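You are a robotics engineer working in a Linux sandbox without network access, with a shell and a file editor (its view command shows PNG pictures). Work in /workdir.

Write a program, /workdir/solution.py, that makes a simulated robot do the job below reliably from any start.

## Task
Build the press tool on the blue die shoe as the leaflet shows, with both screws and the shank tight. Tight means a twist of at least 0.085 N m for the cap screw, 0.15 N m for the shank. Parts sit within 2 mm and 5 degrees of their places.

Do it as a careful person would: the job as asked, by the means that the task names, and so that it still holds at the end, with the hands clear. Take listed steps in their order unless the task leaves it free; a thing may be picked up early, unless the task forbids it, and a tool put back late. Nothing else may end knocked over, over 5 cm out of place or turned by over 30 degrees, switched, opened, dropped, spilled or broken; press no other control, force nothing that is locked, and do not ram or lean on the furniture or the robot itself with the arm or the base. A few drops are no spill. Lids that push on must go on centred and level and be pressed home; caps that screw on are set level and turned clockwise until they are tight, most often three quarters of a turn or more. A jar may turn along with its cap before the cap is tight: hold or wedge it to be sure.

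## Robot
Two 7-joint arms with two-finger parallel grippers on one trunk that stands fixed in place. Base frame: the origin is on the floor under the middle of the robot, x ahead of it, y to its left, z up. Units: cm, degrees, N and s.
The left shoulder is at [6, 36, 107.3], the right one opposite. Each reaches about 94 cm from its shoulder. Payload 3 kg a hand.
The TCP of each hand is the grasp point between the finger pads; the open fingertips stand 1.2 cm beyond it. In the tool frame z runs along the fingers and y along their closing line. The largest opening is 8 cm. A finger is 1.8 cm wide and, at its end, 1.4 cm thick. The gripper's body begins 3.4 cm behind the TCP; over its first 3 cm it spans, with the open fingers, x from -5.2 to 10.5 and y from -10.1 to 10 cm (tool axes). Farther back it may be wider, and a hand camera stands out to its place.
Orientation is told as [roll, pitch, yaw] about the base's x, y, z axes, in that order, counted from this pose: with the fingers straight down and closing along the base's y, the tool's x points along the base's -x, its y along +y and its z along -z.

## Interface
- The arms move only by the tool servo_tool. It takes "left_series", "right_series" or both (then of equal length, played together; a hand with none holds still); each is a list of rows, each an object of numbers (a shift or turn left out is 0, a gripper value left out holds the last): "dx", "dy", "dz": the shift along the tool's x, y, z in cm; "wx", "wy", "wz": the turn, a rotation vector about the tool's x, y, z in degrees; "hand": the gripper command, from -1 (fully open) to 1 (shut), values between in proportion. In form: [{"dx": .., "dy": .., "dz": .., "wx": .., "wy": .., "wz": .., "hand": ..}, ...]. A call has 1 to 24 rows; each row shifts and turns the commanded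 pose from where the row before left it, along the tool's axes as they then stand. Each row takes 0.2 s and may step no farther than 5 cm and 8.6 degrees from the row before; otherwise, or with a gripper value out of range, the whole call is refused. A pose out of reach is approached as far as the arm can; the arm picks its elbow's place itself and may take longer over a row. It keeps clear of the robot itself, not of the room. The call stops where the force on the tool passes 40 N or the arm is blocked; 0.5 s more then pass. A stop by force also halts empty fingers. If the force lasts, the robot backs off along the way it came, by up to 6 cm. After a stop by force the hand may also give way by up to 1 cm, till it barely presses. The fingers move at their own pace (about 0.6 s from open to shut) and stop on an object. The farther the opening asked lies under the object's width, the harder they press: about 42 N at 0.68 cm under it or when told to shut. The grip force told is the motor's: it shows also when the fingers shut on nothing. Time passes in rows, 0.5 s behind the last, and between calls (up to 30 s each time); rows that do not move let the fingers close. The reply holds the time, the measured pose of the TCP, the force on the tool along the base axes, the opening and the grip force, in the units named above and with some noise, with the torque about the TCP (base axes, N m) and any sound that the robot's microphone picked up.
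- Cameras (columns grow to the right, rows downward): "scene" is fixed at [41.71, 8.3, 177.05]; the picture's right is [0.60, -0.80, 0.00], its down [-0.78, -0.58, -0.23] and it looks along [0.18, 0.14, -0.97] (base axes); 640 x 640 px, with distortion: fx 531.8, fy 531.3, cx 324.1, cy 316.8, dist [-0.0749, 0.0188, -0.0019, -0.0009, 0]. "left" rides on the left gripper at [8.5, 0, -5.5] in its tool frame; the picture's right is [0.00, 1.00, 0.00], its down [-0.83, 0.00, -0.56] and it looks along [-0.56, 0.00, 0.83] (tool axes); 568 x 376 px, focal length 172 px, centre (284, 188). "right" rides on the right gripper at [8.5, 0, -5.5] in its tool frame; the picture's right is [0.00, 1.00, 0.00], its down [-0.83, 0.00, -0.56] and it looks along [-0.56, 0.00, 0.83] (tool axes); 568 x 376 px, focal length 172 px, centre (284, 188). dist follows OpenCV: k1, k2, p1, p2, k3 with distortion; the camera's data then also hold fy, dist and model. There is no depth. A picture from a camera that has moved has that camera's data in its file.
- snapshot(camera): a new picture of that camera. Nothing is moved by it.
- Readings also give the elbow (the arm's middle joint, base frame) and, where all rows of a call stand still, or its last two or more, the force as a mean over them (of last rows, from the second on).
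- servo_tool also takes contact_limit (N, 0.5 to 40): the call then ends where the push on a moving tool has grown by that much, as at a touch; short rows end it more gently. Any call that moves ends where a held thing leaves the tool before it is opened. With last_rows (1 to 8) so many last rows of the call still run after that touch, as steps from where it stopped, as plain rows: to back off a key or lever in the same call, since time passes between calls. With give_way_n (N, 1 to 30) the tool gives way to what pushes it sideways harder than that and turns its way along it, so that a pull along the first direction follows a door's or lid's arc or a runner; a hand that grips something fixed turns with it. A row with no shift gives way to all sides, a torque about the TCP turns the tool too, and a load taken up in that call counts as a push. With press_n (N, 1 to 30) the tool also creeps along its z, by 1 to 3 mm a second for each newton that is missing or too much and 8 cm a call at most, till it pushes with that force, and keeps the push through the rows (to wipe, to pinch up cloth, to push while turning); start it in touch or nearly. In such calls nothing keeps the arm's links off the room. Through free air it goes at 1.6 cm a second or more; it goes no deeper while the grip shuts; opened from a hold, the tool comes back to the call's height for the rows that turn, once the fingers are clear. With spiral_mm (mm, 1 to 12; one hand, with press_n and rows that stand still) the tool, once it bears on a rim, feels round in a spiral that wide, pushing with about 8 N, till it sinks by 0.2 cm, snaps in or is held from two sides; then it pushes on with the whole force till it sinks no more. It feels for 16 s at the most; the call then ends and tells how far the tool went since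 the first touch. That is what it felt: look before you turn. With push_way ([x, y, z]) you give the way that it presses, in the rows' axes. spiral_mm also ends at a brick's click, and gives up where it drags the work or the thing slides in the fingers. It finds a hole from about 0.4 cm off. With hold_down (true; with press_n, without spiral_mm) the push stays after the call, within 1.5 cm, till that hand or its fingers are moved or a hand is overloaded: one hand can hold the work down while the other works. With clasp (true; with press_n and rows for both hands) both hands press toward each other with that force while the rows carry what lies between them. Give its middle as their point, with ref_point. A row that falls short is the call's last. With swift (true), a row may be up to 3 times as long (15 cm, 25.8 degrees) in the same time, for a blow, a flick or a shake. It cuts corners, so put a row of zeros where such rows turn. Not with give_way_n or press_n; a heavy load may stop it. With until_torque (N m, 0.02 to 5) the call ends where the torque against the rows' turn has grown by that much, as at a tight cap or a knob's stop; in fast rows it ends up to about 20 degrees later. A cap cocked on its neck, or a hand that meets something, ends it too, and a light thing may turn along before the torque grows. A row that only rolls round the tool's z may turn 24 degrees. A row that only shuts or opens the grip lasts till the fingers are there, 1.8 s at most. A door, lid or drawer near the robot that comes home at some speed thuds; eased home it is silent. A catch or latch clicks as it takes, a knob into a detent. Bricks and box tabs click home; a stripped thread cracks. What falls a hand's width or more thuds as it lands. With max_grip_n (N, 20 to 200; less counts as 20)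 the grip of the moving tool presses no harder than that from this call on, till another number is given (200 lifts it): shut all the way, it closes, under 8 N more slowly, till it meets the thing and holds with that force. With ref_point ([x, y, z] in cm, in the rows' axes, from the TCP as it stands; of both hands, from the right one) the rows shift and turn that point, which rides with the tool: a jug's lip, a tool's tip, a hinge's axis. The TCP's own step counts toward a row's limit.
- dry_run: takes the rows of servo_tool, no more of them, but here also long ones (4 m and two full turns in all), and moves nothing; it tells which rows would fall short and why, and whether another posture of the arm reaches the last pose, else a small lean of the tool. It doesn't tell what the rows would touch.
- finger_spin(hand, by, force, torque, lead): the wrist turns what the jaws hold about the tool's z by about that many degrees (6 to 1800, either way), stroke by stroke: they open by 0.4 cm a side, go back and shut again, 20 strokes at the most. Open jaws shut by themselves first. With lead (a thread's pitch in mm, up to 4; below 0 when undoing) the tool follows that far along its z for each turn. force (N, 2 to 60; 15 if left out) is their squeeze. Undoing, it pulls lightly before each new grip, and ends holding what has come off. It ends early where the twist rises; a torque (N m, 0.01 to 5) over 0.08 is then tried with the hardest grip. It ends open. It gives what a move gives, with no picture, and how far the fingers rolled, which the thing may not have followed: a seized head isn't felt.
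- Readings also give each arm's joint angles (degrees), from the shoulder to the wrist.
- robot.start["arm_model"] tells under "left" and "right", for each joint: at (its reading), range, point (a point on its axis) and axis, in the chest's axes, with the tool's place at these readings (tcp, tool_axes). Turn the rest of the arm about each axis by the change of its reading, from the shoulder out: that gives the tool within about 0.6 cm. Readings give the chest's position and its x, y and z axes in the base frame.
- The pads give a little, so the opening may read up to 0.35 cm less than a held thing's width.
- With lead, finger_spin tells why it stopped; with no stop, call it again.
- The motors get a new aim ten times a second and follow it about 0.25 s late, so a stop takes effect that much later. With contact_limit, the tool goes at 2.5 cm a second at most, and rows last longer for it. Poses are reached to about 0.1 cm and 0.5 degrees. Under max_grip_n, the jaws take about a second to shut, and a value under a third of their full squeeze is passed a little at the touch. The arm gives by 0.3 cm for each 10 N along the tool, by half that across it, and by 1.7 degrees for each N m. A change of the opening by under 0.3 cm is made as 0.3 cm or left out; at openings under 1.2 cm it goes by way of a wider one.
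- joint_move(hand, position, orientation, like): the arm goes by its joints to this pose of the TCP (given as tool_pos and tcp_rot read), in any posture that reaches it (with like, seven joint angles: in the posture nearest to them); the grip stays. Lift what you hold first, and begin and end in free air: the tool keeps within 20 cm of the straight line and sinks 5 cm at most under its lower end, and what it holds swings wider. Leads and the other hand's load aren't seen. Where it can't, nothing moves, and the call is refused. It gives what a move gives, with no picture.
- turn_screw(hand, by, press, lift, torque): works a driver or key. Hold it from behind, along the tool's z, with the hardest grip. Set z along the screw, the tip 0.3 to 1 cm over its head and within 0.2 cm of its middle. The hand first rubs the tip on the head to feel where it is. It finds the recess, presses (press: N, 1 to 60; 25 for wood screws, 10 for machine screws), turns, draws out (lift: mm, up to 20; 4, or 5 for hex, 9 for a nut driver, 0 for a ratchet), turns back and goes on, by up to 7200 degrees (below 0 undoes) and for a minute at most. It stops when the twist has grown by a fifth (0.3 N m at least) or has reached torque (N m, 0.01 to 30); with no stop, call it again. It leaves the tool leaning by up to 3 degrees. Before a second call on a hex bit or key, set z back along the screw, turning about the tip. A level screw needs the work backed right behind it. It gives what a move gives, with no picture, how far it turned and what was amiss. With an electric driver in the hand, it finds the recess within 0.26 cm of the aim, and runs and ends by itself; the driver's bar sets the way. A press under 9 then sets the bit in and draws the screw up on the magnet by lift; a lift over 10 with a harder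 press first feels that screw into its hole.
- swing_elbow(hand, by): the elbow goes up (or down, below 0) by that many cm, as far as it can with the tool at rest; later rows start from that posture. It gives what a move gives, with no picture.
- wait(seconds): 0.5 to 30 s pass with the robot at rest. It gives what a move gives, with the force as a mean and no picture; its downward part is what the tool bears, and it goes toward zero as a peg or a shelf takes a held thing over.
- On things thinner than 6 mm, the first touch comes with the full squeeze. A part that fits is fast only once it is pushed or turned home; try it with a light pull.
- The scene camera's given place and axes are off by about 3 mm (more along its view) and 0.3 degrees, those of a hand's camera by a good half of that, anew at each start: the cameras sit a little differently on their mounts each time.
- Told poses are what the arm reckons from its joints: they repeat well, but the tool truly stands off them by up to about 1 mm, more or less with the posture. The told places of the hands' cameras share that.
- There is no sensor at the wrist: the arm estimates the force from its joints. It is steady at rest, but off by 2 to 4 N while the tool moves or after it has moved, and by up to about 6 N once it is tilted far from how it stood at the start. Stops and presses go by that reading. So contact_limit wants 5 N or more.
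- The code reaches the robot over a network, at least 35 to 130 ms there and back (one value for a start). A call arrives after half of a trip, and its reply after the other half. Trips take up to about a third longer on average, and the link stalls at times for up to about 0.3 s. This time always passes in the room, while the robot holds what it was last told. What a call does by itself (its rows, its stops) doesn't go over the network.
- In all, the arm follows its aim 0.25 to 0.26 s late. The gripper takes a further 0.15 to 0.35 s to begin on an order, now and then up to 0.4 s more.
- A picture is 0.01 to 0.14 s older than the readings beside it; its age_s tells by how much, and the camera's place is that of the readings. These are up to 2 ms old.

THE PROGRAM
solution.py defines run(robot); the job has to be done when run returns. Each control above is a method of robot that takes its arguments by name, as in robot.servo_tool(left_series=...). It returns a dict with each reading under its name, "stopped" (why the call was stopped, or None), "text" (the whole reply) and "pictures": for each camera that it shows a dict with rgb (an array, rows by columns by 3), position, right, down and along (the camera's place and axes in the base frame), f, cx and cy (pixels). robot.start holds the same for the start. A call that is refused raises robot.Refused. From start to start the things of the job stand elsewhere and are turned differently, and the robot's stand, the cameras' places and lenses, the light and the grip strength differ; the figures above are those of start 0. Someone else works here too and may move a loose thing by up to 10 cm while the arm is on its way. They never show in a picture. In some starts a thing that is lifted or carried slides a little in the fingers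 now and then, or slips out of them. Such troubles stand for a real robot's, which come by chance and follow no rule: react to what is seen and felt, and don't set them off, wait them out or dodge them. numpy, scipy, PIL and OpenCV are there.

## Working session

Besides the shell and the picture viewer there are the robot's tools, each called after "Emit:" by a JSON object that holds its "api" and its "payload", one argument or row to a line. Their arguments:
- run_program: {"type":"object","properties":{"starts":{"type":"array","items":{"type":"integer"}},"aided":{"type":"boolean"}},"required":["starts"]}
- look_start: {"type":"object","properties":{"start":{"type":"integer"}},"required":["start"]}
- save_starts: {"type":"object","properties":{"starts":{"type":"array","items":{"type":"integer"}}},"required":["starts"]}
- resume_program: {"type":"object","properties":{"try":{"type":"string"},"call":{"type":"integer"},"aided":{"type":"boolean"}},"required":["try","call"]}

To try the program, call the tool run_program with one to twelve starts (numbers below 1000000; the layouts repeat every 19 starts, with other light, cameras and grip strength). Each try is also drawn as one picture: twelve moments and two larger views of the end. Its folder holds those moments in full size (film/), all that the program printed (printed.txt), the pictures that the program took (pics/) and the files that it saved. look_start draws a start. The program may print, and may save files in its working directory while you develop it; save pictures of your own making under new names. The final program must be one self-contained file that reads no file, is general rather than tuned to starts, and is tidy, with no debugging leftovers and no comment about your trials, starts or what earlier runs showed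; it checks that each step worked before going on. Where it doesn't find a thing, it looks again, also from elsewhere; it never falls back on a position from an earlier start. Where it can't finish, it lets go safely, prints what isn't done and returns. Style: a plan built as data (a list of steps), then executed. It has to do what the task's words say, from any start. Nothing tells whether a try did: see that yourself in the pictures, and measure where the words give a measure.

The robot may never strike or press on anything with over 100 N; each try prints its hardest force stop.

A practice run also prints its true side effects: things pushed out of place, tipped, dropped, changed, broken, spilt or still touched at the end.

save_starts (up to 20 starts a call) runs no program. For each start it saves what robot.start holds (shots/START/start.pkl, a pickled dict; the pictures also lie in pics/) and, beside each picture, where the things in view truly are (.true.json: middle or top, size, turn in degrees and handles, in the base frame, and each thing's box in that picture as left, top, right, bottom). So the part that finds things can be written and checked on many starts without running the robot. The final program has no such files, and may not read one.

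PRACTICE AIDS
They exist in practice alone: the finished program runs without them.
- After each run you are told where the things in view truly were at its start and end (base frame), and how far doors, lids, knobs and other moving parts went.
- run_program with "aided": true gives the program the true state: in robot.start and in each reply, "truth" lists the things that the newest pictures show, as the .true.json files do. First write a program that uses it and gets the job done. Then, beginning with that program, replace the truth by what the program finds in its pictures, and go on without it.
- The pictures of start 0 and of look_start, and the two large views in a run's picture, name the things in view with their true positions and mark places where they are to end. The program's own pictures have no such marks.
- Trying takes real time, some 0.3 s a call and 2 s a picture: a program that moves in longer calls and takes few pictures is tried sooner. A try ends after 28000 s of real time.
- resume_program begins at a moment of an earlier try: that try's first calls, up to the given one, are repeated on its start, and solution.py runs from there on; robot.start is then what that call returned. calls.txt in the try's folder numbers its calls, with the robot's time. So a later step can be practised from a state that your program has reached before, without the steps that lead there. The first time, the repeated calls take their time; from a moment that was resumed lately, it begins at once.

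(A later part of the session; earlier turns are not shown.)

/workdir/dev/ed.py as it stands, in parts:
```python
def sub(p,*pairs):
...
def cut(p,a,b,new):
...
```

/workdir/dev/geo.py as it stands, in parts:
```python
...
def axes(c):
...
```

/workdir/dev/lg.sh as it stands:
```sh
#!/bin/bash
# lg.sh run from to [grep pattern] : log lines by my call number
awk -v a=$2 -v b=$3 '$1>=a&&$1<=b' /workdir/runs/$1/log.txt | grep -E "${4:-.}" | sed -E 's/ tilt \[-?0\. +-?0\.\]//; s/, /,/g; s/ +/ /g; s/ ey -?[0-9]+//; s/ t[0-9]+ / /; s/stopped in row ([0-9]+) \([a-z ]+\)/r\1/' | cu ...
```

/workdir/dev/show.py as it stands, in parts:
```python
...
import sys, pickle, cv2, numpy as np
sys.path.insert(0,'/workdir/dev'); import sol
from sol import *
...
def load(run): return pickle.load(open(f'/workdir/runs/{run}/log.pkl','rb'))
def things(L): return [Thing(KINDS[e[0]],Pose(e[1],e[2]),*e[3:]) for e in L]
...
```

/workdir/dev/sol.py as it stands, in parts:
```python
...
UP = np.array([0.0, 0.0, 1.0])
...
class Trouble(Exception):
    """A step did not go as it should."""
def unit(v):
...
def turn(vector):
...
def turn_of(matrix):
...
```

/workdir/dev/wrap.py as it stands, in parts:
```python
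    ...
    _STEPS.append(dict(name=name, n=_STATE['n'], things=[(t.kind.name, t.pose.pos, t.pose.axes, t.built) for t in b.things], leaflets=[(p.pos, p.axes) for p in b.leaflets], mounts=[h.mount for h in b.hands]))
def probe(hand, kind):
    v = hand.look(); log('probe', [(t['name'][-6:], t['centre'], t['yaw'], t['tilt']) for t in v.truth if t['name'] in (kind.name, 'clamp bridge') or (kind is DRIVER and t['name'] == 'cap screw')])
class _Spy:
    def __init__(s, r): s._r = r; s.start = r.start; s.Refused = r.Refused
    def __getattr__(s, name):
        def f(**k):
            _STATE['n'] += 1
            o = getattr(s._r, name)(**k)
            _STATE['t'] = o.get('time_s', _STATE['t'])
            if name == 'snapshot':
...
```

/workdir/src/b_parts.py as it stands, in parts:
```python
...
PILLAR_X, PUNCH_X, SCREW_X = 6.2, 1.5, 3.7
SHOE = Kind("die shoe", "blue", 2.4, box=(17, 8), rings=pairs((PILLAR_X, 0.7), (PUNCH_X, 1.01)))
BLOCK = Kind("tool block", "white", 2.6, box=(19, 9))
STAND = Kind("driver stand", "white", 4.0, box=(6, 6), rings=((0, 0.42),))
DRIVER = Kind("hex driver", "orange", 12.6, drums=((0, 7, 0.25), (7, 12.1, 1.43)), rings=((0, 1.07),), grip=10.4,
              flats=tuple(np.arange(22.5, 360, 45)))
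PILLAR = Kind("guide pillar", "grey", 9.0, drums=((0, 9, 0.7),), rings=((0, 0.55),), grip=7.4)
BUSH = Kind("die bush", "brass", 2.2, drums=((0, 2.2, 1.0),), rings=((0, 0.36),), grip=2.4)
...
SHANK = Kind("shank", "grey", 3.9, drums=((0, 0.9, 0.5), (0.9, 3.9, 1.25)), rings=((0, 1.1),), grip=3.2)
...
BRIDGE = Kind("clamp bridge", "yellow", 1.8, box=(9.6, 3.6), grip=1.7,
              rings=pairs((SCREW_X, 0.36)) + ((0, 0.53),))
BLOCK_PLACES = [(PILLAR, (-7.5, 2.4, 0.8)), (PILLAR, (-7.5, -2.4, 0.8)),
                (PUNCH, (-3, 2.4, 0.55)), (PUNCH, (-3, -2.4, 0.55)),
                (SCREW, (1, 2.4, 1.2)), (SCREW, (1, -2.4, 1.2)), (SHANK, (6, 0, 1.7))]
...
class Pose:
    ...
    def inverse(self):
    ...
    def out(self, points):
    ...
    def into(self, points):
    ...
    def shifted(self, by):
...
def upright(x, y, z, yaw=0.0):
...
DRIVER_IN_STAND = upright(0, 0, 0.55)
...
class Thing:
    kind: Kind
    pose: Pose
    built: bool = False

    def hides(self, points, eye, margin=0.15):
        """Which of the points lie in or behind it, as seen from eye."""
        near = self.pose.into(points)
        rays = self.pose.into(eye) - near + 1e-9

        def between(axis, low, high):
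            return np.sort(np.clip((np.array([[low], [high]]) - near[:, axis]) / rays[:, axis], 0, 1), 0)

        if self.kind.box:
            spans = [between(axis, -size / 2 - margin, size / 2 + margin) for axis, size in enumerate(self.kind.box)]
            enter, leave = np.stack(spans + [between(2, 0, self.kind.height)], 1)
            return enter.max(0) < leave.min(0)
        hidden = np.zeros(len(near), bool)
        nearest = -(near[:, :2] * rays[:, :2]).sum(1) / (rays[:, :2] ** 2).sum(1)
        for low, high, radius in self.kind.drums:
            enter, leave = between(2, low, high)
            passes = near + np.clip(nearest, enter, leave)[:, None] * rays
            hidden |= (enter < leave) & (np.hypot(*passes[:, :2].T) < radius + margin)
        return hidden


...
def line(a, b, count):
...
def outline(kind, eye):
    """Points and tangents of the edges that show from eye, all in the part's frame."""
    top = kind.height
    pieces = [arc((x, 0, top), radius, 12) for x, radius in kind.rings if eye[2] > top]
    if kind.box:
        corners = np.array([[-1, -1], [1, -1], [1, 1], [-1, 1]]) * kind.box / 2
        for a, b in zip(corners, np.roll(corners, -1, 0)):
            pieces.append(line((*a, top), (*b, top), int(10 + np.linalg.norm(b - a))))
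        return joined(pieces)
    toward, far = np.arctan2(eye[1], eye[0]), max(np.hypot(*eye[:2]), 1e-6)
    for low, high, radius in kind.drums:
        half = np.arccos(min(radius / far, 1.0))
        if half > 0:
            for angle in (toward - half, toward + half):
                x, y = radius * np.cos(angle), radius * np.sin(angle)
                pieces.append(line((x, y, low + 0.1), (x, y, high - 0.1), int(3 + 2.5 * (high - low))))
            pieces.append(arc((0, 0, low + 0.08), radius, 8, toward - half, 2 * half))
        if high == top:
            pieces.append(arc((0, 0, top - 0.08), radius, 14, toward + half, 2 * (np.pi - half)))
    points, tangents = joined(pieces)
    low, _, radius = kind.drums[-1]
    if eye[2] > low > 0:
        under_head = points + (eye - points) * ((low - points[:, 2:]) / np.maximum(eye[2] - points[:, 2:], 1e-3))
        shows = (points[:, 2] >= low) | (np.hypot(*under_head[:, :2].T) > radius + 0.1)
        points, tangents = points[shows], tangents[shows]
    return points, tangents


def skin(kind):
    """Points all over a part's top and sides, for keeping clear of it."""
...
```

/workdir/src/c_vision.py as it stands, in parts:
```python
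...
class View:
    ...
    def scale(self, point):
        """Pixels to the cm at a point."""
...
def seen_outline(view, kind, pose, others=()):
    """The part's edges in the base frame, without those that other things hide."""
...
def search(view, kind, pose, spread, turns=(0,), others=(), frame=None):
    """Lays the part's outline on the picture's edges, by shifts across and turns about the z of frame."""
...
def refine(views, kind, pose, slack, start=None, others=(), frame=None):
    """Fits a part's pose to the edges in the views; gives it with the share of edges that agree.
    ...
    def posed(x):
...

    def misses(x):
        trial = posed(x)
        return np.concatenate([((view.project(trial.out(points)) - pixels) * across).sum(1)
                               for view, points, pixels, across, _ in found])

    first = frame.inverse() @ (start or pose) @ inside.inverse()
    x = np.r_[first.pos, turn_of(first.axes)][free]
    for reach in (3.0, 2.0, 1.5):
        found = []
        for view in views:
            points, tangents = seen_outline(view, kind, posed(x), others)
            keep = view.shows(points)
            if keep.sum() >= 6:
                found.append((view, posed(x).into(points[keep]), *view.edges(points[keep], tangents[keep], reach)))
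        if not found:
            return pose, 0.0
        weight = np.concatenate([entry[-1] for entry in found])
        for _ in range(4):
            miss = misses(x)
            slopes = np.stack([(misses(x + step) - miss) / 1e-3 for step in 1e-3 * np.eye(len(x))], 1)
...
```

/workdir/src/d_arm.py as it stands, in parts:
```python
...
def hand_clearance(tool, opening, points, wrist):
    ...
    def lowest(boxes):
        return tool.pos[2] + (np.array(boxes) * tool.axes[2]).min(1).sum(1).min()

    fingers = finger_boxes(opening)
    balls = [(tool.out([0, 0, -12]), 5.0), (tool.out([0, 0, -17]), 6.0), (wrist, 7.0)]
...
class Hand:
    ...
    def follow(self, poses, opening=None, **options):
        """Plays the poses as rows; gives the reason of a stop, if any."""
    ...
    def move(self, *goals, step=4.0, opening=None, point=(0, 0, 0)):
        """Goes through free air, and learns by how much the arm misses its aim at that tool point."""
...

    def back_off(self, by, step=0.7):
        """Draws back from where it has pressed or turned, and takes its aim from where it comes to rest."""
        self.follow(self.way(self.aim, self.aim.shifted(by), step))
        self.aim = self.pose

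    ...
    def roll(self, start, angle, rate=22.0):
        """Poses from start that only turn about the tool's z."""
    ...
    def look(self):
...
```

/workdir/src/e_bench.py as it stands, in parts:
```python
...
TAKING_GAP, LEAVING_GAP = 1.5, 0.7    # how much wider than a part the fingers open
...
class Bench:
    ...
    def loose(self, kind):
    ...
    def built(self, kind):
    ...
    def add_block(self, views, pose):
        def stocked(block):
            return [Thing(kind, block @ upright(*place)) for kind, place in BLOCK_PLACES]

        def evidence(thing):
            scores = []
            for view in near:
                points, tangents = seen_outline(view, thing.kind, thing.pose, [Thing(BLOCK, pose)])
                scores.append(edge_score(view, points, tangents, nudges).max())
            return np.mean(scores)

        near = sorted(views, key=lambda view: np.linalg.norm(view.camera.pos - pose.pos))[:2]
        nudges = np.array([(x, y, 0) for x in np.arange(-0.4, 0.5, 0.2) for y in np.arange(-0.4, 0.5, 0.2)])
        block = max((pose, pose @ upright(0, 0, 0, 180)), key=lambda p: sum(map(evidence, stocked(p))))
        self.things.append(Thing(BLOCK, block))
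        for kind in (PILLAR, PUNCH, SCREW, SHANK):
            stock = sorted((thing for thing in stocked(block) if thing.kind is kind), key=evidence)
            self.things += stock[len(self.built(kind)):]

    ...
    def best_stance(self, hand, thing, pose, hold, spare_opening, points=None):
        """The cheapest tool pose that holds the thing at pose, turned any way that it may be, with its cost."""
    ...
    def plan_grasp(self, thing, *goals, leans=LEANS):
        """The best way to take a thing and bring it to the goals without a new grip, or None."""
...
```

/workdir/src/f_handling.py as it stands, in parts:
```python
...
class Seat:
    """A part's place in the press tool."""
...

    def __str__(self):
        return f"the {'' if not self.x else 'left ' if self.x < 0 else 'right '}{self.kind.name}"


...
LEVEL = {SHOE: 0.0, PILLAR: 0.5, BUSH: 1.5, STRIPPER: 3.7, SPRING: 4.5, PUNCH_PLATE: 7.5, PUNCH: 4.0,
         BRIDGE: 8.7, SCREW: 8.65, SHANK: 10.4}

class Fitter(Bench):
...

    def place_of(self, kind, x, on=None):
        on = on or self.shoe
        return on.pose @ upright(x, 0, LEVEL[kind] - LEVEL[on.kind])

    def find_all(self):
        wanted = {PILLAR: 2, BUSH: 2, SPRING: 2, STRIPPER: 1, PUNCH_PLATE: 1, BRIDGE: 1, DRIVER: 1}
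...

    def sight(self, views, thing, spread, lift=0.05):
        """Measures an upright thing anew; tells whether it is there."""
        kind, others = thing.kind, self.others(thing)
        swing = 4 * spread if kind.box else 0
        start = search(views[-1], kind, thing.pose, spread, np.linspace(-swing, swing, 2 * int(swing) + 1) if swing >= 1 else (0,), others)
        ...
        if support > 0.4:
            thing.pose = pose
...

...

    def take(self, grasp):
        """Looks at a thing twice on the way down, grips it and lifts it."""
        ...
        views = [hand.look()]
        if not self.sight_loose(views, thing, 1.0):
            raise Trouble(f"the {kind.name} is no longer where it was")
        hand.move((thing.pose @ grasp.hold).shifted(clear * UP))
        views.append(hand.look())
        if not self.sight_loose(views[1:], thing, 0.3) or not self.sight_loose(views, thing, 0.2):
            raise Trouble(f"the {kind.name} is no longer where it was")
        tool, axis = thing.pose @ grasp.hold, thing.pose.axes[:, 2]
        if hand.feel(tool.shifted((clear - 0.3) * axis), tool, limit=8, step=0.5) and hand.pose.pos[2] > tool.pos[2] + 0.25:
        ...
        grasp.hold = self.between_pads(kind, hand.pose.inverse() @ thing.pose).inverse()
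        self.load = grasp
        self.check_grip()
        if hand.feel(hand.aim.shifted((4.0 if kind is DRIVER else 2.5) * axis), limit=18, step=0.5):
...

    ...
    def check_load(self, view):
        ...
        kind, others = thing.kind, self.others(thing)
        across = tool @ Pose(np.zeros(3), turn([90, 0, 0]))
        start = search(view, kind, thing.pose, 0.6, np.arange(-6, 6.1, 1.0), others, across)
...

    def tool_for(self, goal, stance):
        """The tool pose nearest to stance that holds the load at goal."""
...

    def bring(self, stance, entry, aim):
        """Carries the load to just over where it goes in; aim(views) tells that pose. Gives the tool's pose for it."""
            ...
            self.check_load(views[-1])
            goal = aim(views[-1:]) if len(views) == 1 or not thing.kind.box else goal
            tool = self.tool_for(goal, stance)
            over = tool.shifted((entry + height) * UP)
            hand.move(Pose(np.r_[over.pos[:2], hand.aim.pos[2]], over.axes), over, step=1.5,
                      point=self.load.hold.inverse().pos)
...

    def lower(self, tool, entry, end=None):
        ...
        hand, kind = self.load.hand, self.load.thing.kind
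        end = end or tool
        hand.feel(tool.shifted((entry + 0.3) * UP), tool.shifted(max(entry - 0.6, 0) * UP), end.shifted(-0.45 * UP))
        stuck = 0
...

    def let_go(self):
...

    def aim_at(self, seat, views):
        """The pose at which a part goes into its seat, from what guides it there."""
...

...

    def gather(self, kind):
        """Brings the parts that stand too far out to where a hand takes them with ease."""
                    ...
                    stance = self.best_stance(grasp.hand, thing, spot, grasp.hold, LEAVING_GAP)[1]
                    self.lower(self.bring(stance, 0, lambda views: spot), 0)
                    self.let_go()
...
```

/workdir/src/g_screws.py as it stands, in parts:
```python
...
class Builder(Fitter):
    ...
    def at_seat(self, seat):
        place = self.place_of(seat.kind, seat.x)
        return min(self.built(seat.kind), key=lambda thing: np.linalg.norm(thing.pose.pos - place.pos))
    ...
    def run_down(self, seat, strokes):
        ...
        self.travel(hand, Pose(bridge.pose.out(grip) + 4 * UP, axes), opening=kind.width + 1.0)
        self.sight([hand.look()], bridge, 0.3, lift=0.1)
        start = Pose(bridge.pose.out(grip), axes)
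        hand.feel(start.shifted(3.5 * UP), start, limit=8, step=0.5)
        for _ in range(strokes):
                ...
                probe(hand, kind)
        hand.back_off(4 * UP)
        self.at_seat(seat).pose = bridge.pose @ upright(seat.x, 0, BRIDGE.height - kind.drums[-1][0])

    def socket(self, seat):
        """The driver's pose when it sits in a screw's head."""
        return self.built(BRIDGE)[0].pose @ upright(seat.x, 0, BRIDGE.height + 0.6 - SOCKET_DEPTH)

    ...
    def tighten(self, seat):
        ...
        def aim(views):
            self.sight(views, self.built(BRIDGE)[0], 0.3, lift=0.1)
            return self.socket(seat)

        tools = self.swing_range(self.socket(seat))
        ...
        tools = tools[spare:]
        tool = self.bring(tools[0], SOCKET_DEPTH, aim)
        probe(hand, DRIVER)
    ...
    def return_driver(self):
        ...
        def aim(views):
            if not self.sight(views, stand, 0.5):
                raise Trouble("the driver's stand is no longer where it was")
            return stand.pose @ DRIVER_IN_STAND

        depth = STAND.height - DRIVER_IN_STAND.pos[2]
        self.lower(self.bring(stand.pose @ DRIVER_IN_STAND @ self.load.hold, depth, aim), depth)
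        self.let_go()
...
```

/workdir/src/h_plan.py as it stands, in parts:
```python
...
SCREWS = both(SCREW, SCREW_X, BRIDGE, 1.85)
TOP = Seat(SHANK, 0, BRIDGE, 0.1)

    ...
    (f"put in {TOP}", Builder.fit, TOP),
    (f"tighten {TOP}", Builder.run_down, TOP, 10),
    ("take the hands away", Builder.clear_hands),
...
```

View /workdir/pics/m1.png

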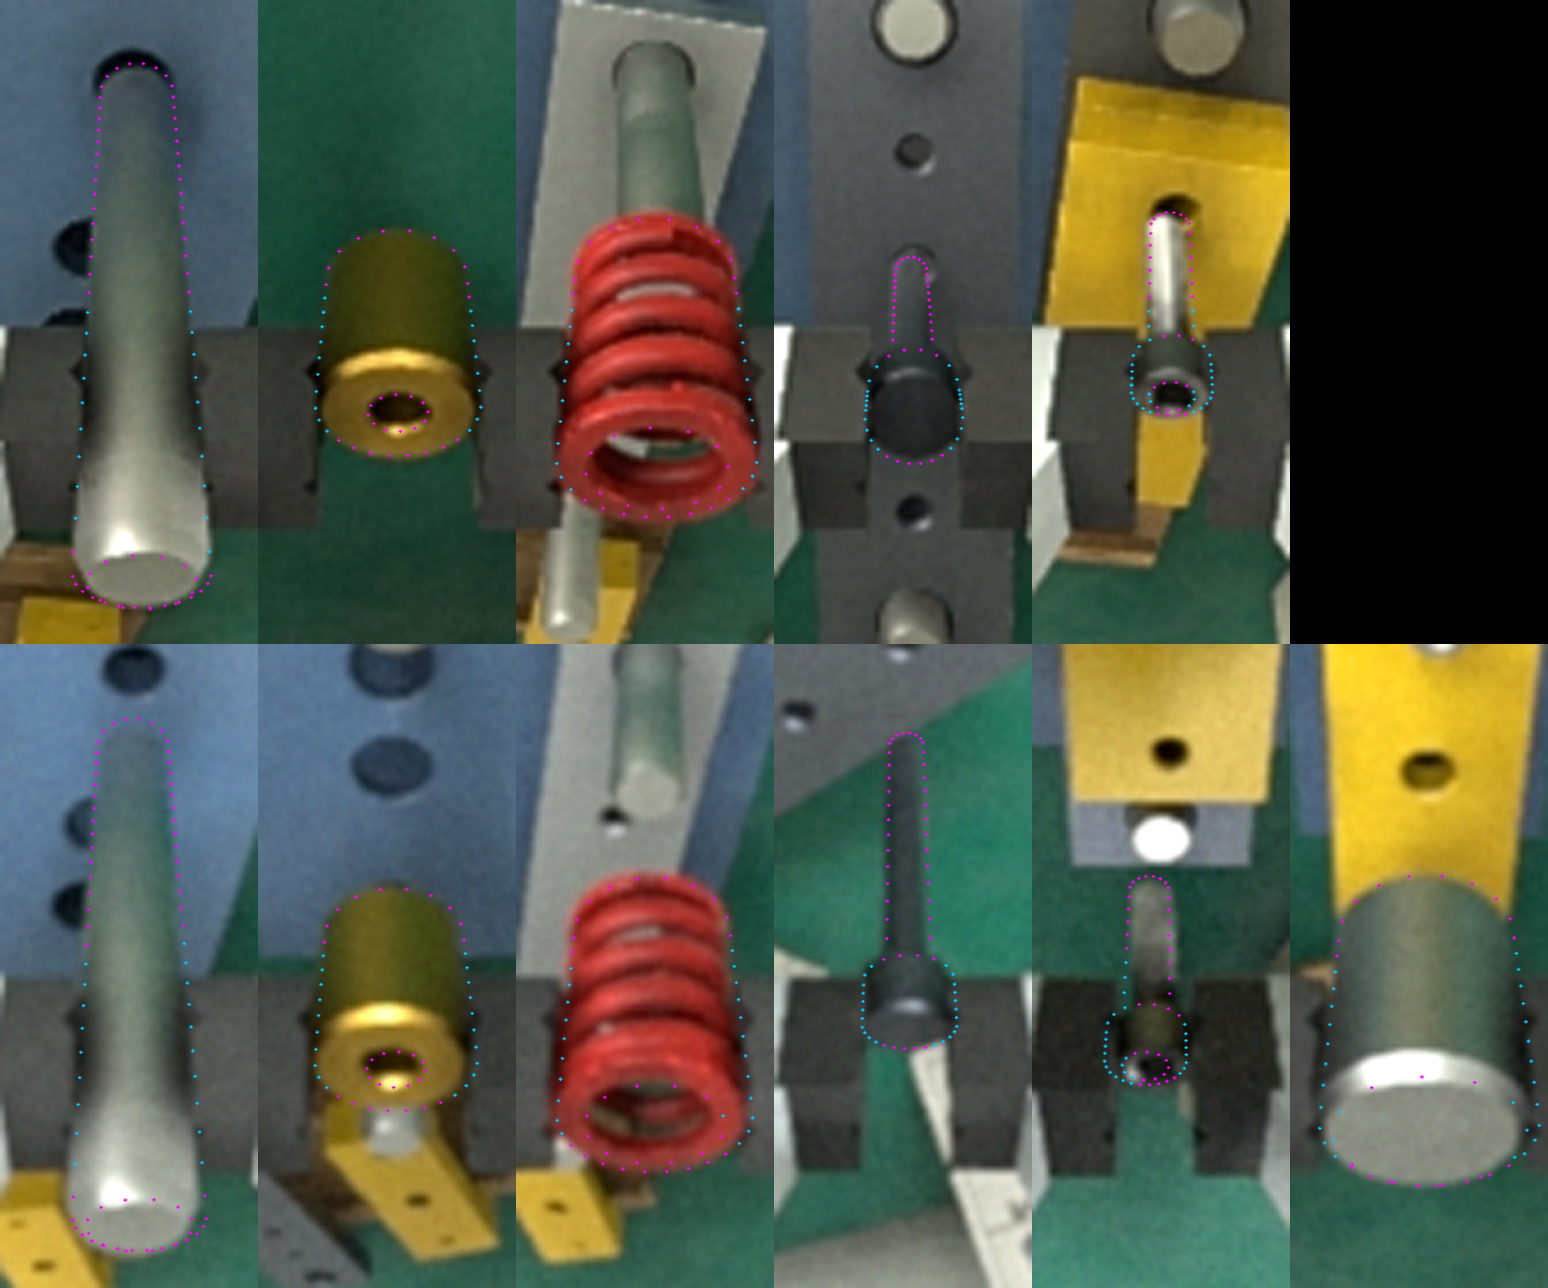

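```bash
cd /workdir
python3 - <<'E'
import sys; sys.path.insert(0,'/workdir/dev')
from ed import *
sub('src/b_parts.py','''            pieces.append(line((*a, top), (*b, top), int(10 + np.linalg.norm(b - a))))
''','''            count = int(10 + np.linalg.norm(b - a))
            pieces.append(line((*a, top), (*b, top), count))
            if (eye[:2] - a) @ unit(a + b) > 0.1 * abs(eye[2]):
                pieces.append(line((*a, 0), (*b, 0), count // 2))
''')
sub('src/c_vision.py','''    for reach in (3.0, 2.0, 1.5):
        found = []
        for view in views:
            points, tangents = seen_outline(view, kind, posed(x), others)
''','''    zoom = max(view.scale(corner) for view in views for corner in pose.out(skin(kind)[[0, -1]])) / 25
    for reach in (6.0, 3.0, 2.0, 1.5)[int(zoom < 1):]:
        found = []
        for view in views:
            points, tangents = seen_outline(view, kind, posed(x), others)
''')
sub('src/d_arm.py','''    def back_off(''','''    def settle(self, goal):
        """Creeps level till the readings agree with the goal."""
        for _ in range(6):
            miss, twist = (goal.pos - self.pose.pos) * [1, 1, 0], turn_of(goal.axes @ self.pose.axes.T) * UP
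            if np.linalg.norm(miss) < 0.03 and abs(twist[2]) < 0.35:
                break
            self.follow([Pose(self.aim.pos + 0.8 * miss, turn(0.8 * twist) @ self.aim.axes)])

    def back_off(''')
cut('src/f_handling.py','    def sight(self','    def take(','''    def sight(self, views, thing, spread, lift=0.05, near=None):
        """The pose of an upright thing as the views show it, or None if it is not there."""
        kind, others, near = thing.kind, self.others(thing), near or thing.pose
        swing = int(2 + 3 * spread) if kind.box else 0
        start = search(views[-1], kind, near, spread, range(-swing, swing + 1), others)
        pose, support = refine(views, kind, near, (spread, spread, lift, 0, 0, swing), start, others)
        return pose if support > 0.4 else None

    def sight_leaning(self, views, thing, socket, depth, spread):
        """The pose of a rod that may lean in its hole, or None; socket is its pose when upright."""
        others, pivot = self.others(thing), Pose(socket.out(depth / 2 * UP))
        shift = search(views[-1], thing.kind, socket, spread, others=others).pos - socket.pos
        lean = turn(np.degrees(np.cross(UP, shift)) / (0.75 * thing.kind.height - depth / 2))
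        start = Pose(pivot.pos, lean) @ pivot.inverse() @ socket
        pose, support = refine(views, thing.kind, socket, (0.02, 0.02, 0.03, 2, 2, 0), start, others, pivot)
        return pose if support > 0.4 else None

    def sight_loose(self, views, thing, spread):
        """Brings a loose thing's pose up to date, with that of what it stands in."""
        if thing.kind is DRIVER:
            stand = self.loose(STAND)[0]
            self.sight_loose(views, stand, spread)
            pose = self.sight_leaning(views, thing, stand.pose @ DRIVER_IN_STAND, 3.5, 0.6)
        elif thing.holder:
            self.sight_loose(views, thing.holder, spread)
            pose = self.sight(views, thing, 0.12, lift=0.02)
        else:
            pose = self.sight(views, thing, spread, lift=0.1 if thing.kind.box else 0.04)
        if not pose:
            raise Trouble(f"the {thing.kind.name} is no longer where it was")
        for other in self.things:
            if other.holder is thing:
                other.pose = pose @ thing.pose.inverse() @ other.pose
        thing.pose = pose

''')
sub('src/f_handling.py','''        if not self.sight_loose(views, thing, 1.0):
            raise Trouble(f"the {kind.name} is no longer where it was")
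''','''        self.sight_loose(views, thing, 1.0)
''','''        if not self.sight_loose(views[1:], thing, 0.3) or not self.sight_loose(views, thing, 0.2):
            raise Trouble(f"the {kind.name} is no longer where it was")
''','''        self.sight_loose(views[1:], thing, 0.25)
''','''        self.load = grasp
''','''        self.load, thing.holder = grasp, None
''','SHANK: 10.4}','SHANK: 10.05}')
cut('src/f_handling.py','        across = tool @','    def tool_for','''        slack = (0.1, 0.04, 0.1, 0.5, 1, 0.5) if kind.box else (0.02, 0.03, 0.05, 0.2, 0.2, 0)
        pose, support = refine([view], kind, thing.pose, slack, None, others, tool)
        if support > 0.5:
            self.load.hold, thing.pose = pose.inverse() @ tool, pose

''')
cut('src/f_handling.py','    def aim_at','    def gather','''    def sight_built(self, views, kind):
        """The pose of the shoe, or of a plate on it, as this hand sees it from here."""
        pose = self.sight(views, self.built(kind)[0], 0.45, lift=0.1)
        if not pose:
            raise Trouble(f"the {kind.name} is not to be made out")
        return pose

    def aim_at(self, seat, views):
        """The poses at which a part goes into its seat and comes to rest there."""
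        if seat.guide is not PILLAR:
            return [self.sight_built(views, seat.guide) @ seat.on(seat.guide)] * 2
        shoe = self.sight_built(views, SHOE)
        tops = []
        for pillar in self.built(PILLAR):
            x = PILLAR_X * np.sign(shoe.into(pillar.pose.pos)[0])
            if seat.x in (0, x):
                socket = shoe @ upright(x, 0, LEVEL[PILLAR])
                pose = self.sight_leaning(views, pillar, socket, 1.9, 0.15) or socket
                tops.append((x, 0.7 * socket.into(pose.out(PILLAR.height * UP))[:2]))
        swing = sum(np.degrees(shift[1] / (2 * x)) for x, shift in tops)
        place = shoe @ seat.on(SHOE)
        return place @ upright(*np.mean([shift for _, shift in tops], 0), 0, swing), place

    def fit(self, seat):
        kind, place = seat.kind, self.shoe.pose @ seat.on(SHOE)
        if not self.load:
            grasps = [grasp for thing in self.loose(kind) if (grasp := self.plan_grasp(thing, place))]
            if not grasps:
                raise Trouble(f"no {kind.name} is to be found within reach")
            self.take(min(grasps, key=lambda grasp: grasp.cost))
        hand, thing = self.load.hand, self.load.thing
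        stance = self.best_stance(hand, thing, place, self.load.hold, LEAVING_GAP)[1]
        first, last = self.bring(stance, seat.entry, lambda views: self.aim_at(seat, views))
        self.lower(first, last, seat.entry)
        if kind.box:
            hand.settle(last)
        self.let_go()
        thing.pose, thing.built = place, True
        aside = last.axes[:, 1] * np.sign(last.into(hand.shoulder)[1]) * (3 if kind is BUSH else 0)
        hand.move(hand.aim.shifted(4.5 * UP), hand.aim.shifted(4.5 * UP + aside))
        views = [hand.look()]
        guide = SHOE if seat.guide is PILLAR else seat.guide
        self.sight(views, thing, 0.3, lift=0.05, near=self.sight_built(views, guide) @ seat.on(guide))

''')
sub('src/f_handling.py','''    def place_of(self, kind, x, on=None):
        on = on or self.shoe
        return on.pose @ upright(x, 0, LEVEL[kind] - LEVEL[on.kind])

''','','''    def __str__(self):
''','''    def on(self, kind):
        """Its pose in the frame of the shoe, or of a plate under it."""
        return upright(self.x, 0, LEVEL[self.kind] - LEVEL[kind])

    def __str__(self):
''','''            goal = aim(views[-1:]) if len(views) == 1 or not thing.kind.box else goal
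            tool = self.tool_for(goal, stance)
            over = tool.shifted((entry + height) * UP)
''','''            goals = aim(views[-1:]) if len(views) == 1 or not thing.kind.box else goals
            tools = [self.tool_for(goal, stance) for goal in goals]
            over = tools[0].shifted((entry + height) * UP)
''','''        return tool

    def lower(self, tool, entry, end=None):''','''        return tools

    def lower(self, tool, end, entry):''','''        end = end or tool
''','','self.lower(self.bring(stance, 0, lambda views: spot), 0)','self.lower(*self.bring(stance, 0, lambda views: [spot] * 2), 0)')
sub('src/b_parts.py','''    built: bool = False
''','''    built: bool = False
    holder: "Thing" = None
''')
sub('src/e_bench.py','return [Thing(kind, block @ upright(*place)) for kind, place in BLOCK_PLACES]','return [Thing(kind, block.pose @ upright(*place), holder=block) for kind, place in BLOCK_PLACES]',
'[Thing(BLOCK, pose)])','[thing.holder])',
'''        block = max((pose, pose @ upright(0, 0, 0, 180)), key=lambda p: sum(map(evidence, stocked(p))))
        self.things.append(Thing(BLOCK, block))
''','''        block = max((Thing(BLOCK, pose @ upright(0, 0, 0, yaw)) for yaw in (0, 180)),
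                    key=lambda trial: sum(map(evidence, stocked(trial))))
        self.things.append(block)
''')
sub('src/g_screws.py','place = self.place_of(seat.kind, seat.x)','place = self.shoe.pose @ seat.on(SHOE)',
'''        self.sight([hand.look()], bridge, 0.3, lift=0.1)
        start = Pose(bridge.pose.out(grip), axes)
''','''        start = Pose(self.sight_built([hand.look()], BRIDGE).out(grip), axes)
''','''            probe(hand, kind)
        if kind is SHANK:
            for _ in range(6):
                hand.follow(hand.roll(hand.aim, 20, 10), 0)
                hand.follow(hand.roll(hand.aim, -20, 10), kind.width + 1.0)
                hand.follow(hand.roll(hand.aim, 20, 10))
                probe(hand, kind)
        hand.back_off(4 * UP)
''','''        hand.back_off(4 * UP)
        probe(hand, kind)
''','''    def socket(self, seat):
        """The driver's pose when it sits in a screw's head."""
        return self.built(BRIDGE)[0].pose @ upright''','''    def socket(self, seat, bridge=None):
        """The driver's pose when it sits in a screw's head."""
        return (bridge or self.built(BRIDGE)[0].pose) @ upright''','''            self.sight(views, self.built(BRIDGE)[0], 0.3, lift=0.1)
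            return self.socket(seat)
''','''            return [self.socket(seat, self.sight_built(views, BRIDGE))]
''','tool = self.bring(tools[0]','tool, = self.bring(tools[0]','''            if not self.sight(views, stand, 0.5):
                raise Trouble("the driver's stand is no longer where it was")
            return stand.pose @ DRIVER_IN_STAND
''','''            self.sight_loose(views, stand, 0.5)
            return [stand.pose @ DRIVER_IN_STAND] * 2
''','self.lower(self.bring(stand','self.lower(*self.bring(stand')
sub('src/h_plan.py','Seat(SHANK, 0, BRIDGE, 0.1)','Seat(SHANK, 0, BRIDGE, 0.45)','TOP, 10)','TOP, 6)')
E
dev/build.sh dev/wrap.py; dev/lg.sh 018_start3 316 330 "fit|probe|feel"
```

```text
319 fit sight<sight_loose driver stand [319] [ 76.57 -19.71 74.01] yaw 9.6 moved [-0.03 -0.3 0.01] sup 0.98 TRUE err [-0.03 -0.11 0.01] y-80.0 t0
319 fit sight_leaning<sight_loose hex driver [319] [ 76.61 -19.69 74.57] yaw 9.6 tilt [-1.6 -0.8] moved [0.05 0.02 0. ] sup 0.98 TRUE err [-0.06 0.03 -0.04] y-80.0 t2
321 fit sight<sight_loose driver stand [321] [ 76.57 -19.64 74.03] yaw 9.9 moved [0.01 0.07 0.02] sup 1.00 TRUE err [-0.03 -0.04 0.03] y-80.0 t0
321 fit sight_leaning<sight_loose hex driver [321] [ 76.62 -19.61 74.6 ] yaw 9.8 tilt [-1.7 -0.9] moved [0.05 0.03 0.01] sup 0.93 TRUE err [-0.06 0.08 -0.01] y-80.0 t2
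321 fit sight<sight_loose driver stand [319,321] [ 76.57 -19.67 74.07] yaw 9.9 moved [-0. -0.03 0.04] sup 1.00 TRUE err [-0.03 -0.07 0.07] y-80.0 t0
321 fit sight_leaning<sight_loose hex driver [319,321] [ 76.62 -19.64 74.64] yaw 9.9 tilt [-1.8 -1.1] moved [0.05 0.03 0.02] sup 0.95 TRUE err [-0.07 0.04 0.03] y-80.0 t2
322 feel<take r contact=8 [76.32,-19.86,84.99] [-1.5,-1.2,77.5] F [0.2,-1.4,0.6] Tz -0.09 w 4.39 0.1 
324 feel<take r contact=18 [76.18,-19.95,88.94] [-1.5,-1.2,77.5] F [-0.3,-2.3,0.5] Tz -0.03 w 2.74 23.1 
326 fit check_load<bring hex driver [326] [60.47 5.21 88.18] yaw 113.6 tilt [0.3 0.4] moved [-0.05 -0.11 0.05] sup 0.75 TRUE err [ 0. -0.04 0.08] y24.0 t0
326 fit check_load<bring hex driver [326] [60.51 5.33 88.13] yaw 113.6 tilt [ 0.2 -0.1] moved [-0. -0. 0.] sup 0.37 TRUE err [0.03 0.02 0.03] y24.0 t0
326 fit sight<aim clamp bridge [326] [60.55 1.57 82.8 ] yaw -90.4 moved [ 0.02 -0.07 0.03] sup 1.00 TRUE err [-0.05 -0.03 0.1 ] y-90.0 t0
328 fit check_load<bring hex driver [328] [60.93 5.17 86.65] yaw 113.9 tilt [-2.8 0.5] moved [ 0.38 -0.07 -0.12] sup 0.39 TRUE err [ 0.22 0.02 -0.06] y24.0 t1
328 fit check_load<bring hex driver [328] [60.55 5.24 86.76] yaw 114.0 tilt [0. 0.2] moved [-0. -0. 0.] sup 0.39 TRUE err [0.15 0.06 0.06] y24.0 t1
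328 fit sight<aim clamp bridge [328] [60.57 1.58 82.82] yaw -90.4 moved [0.02 0.01 0.02] sup 1.00 TRUE err [-0.03 -0.02 0.12] y-90.0 t0
330 probe [('bridge',[60.6,1.6,83.6],-90.0,0),(' screw',[60.6,-2.2,84.2],-137.0,0),(' screw',[60.6,5.4,84.2],-142.0,1),('driver',[60.5,5.3,92.1],24.0,1)]
```

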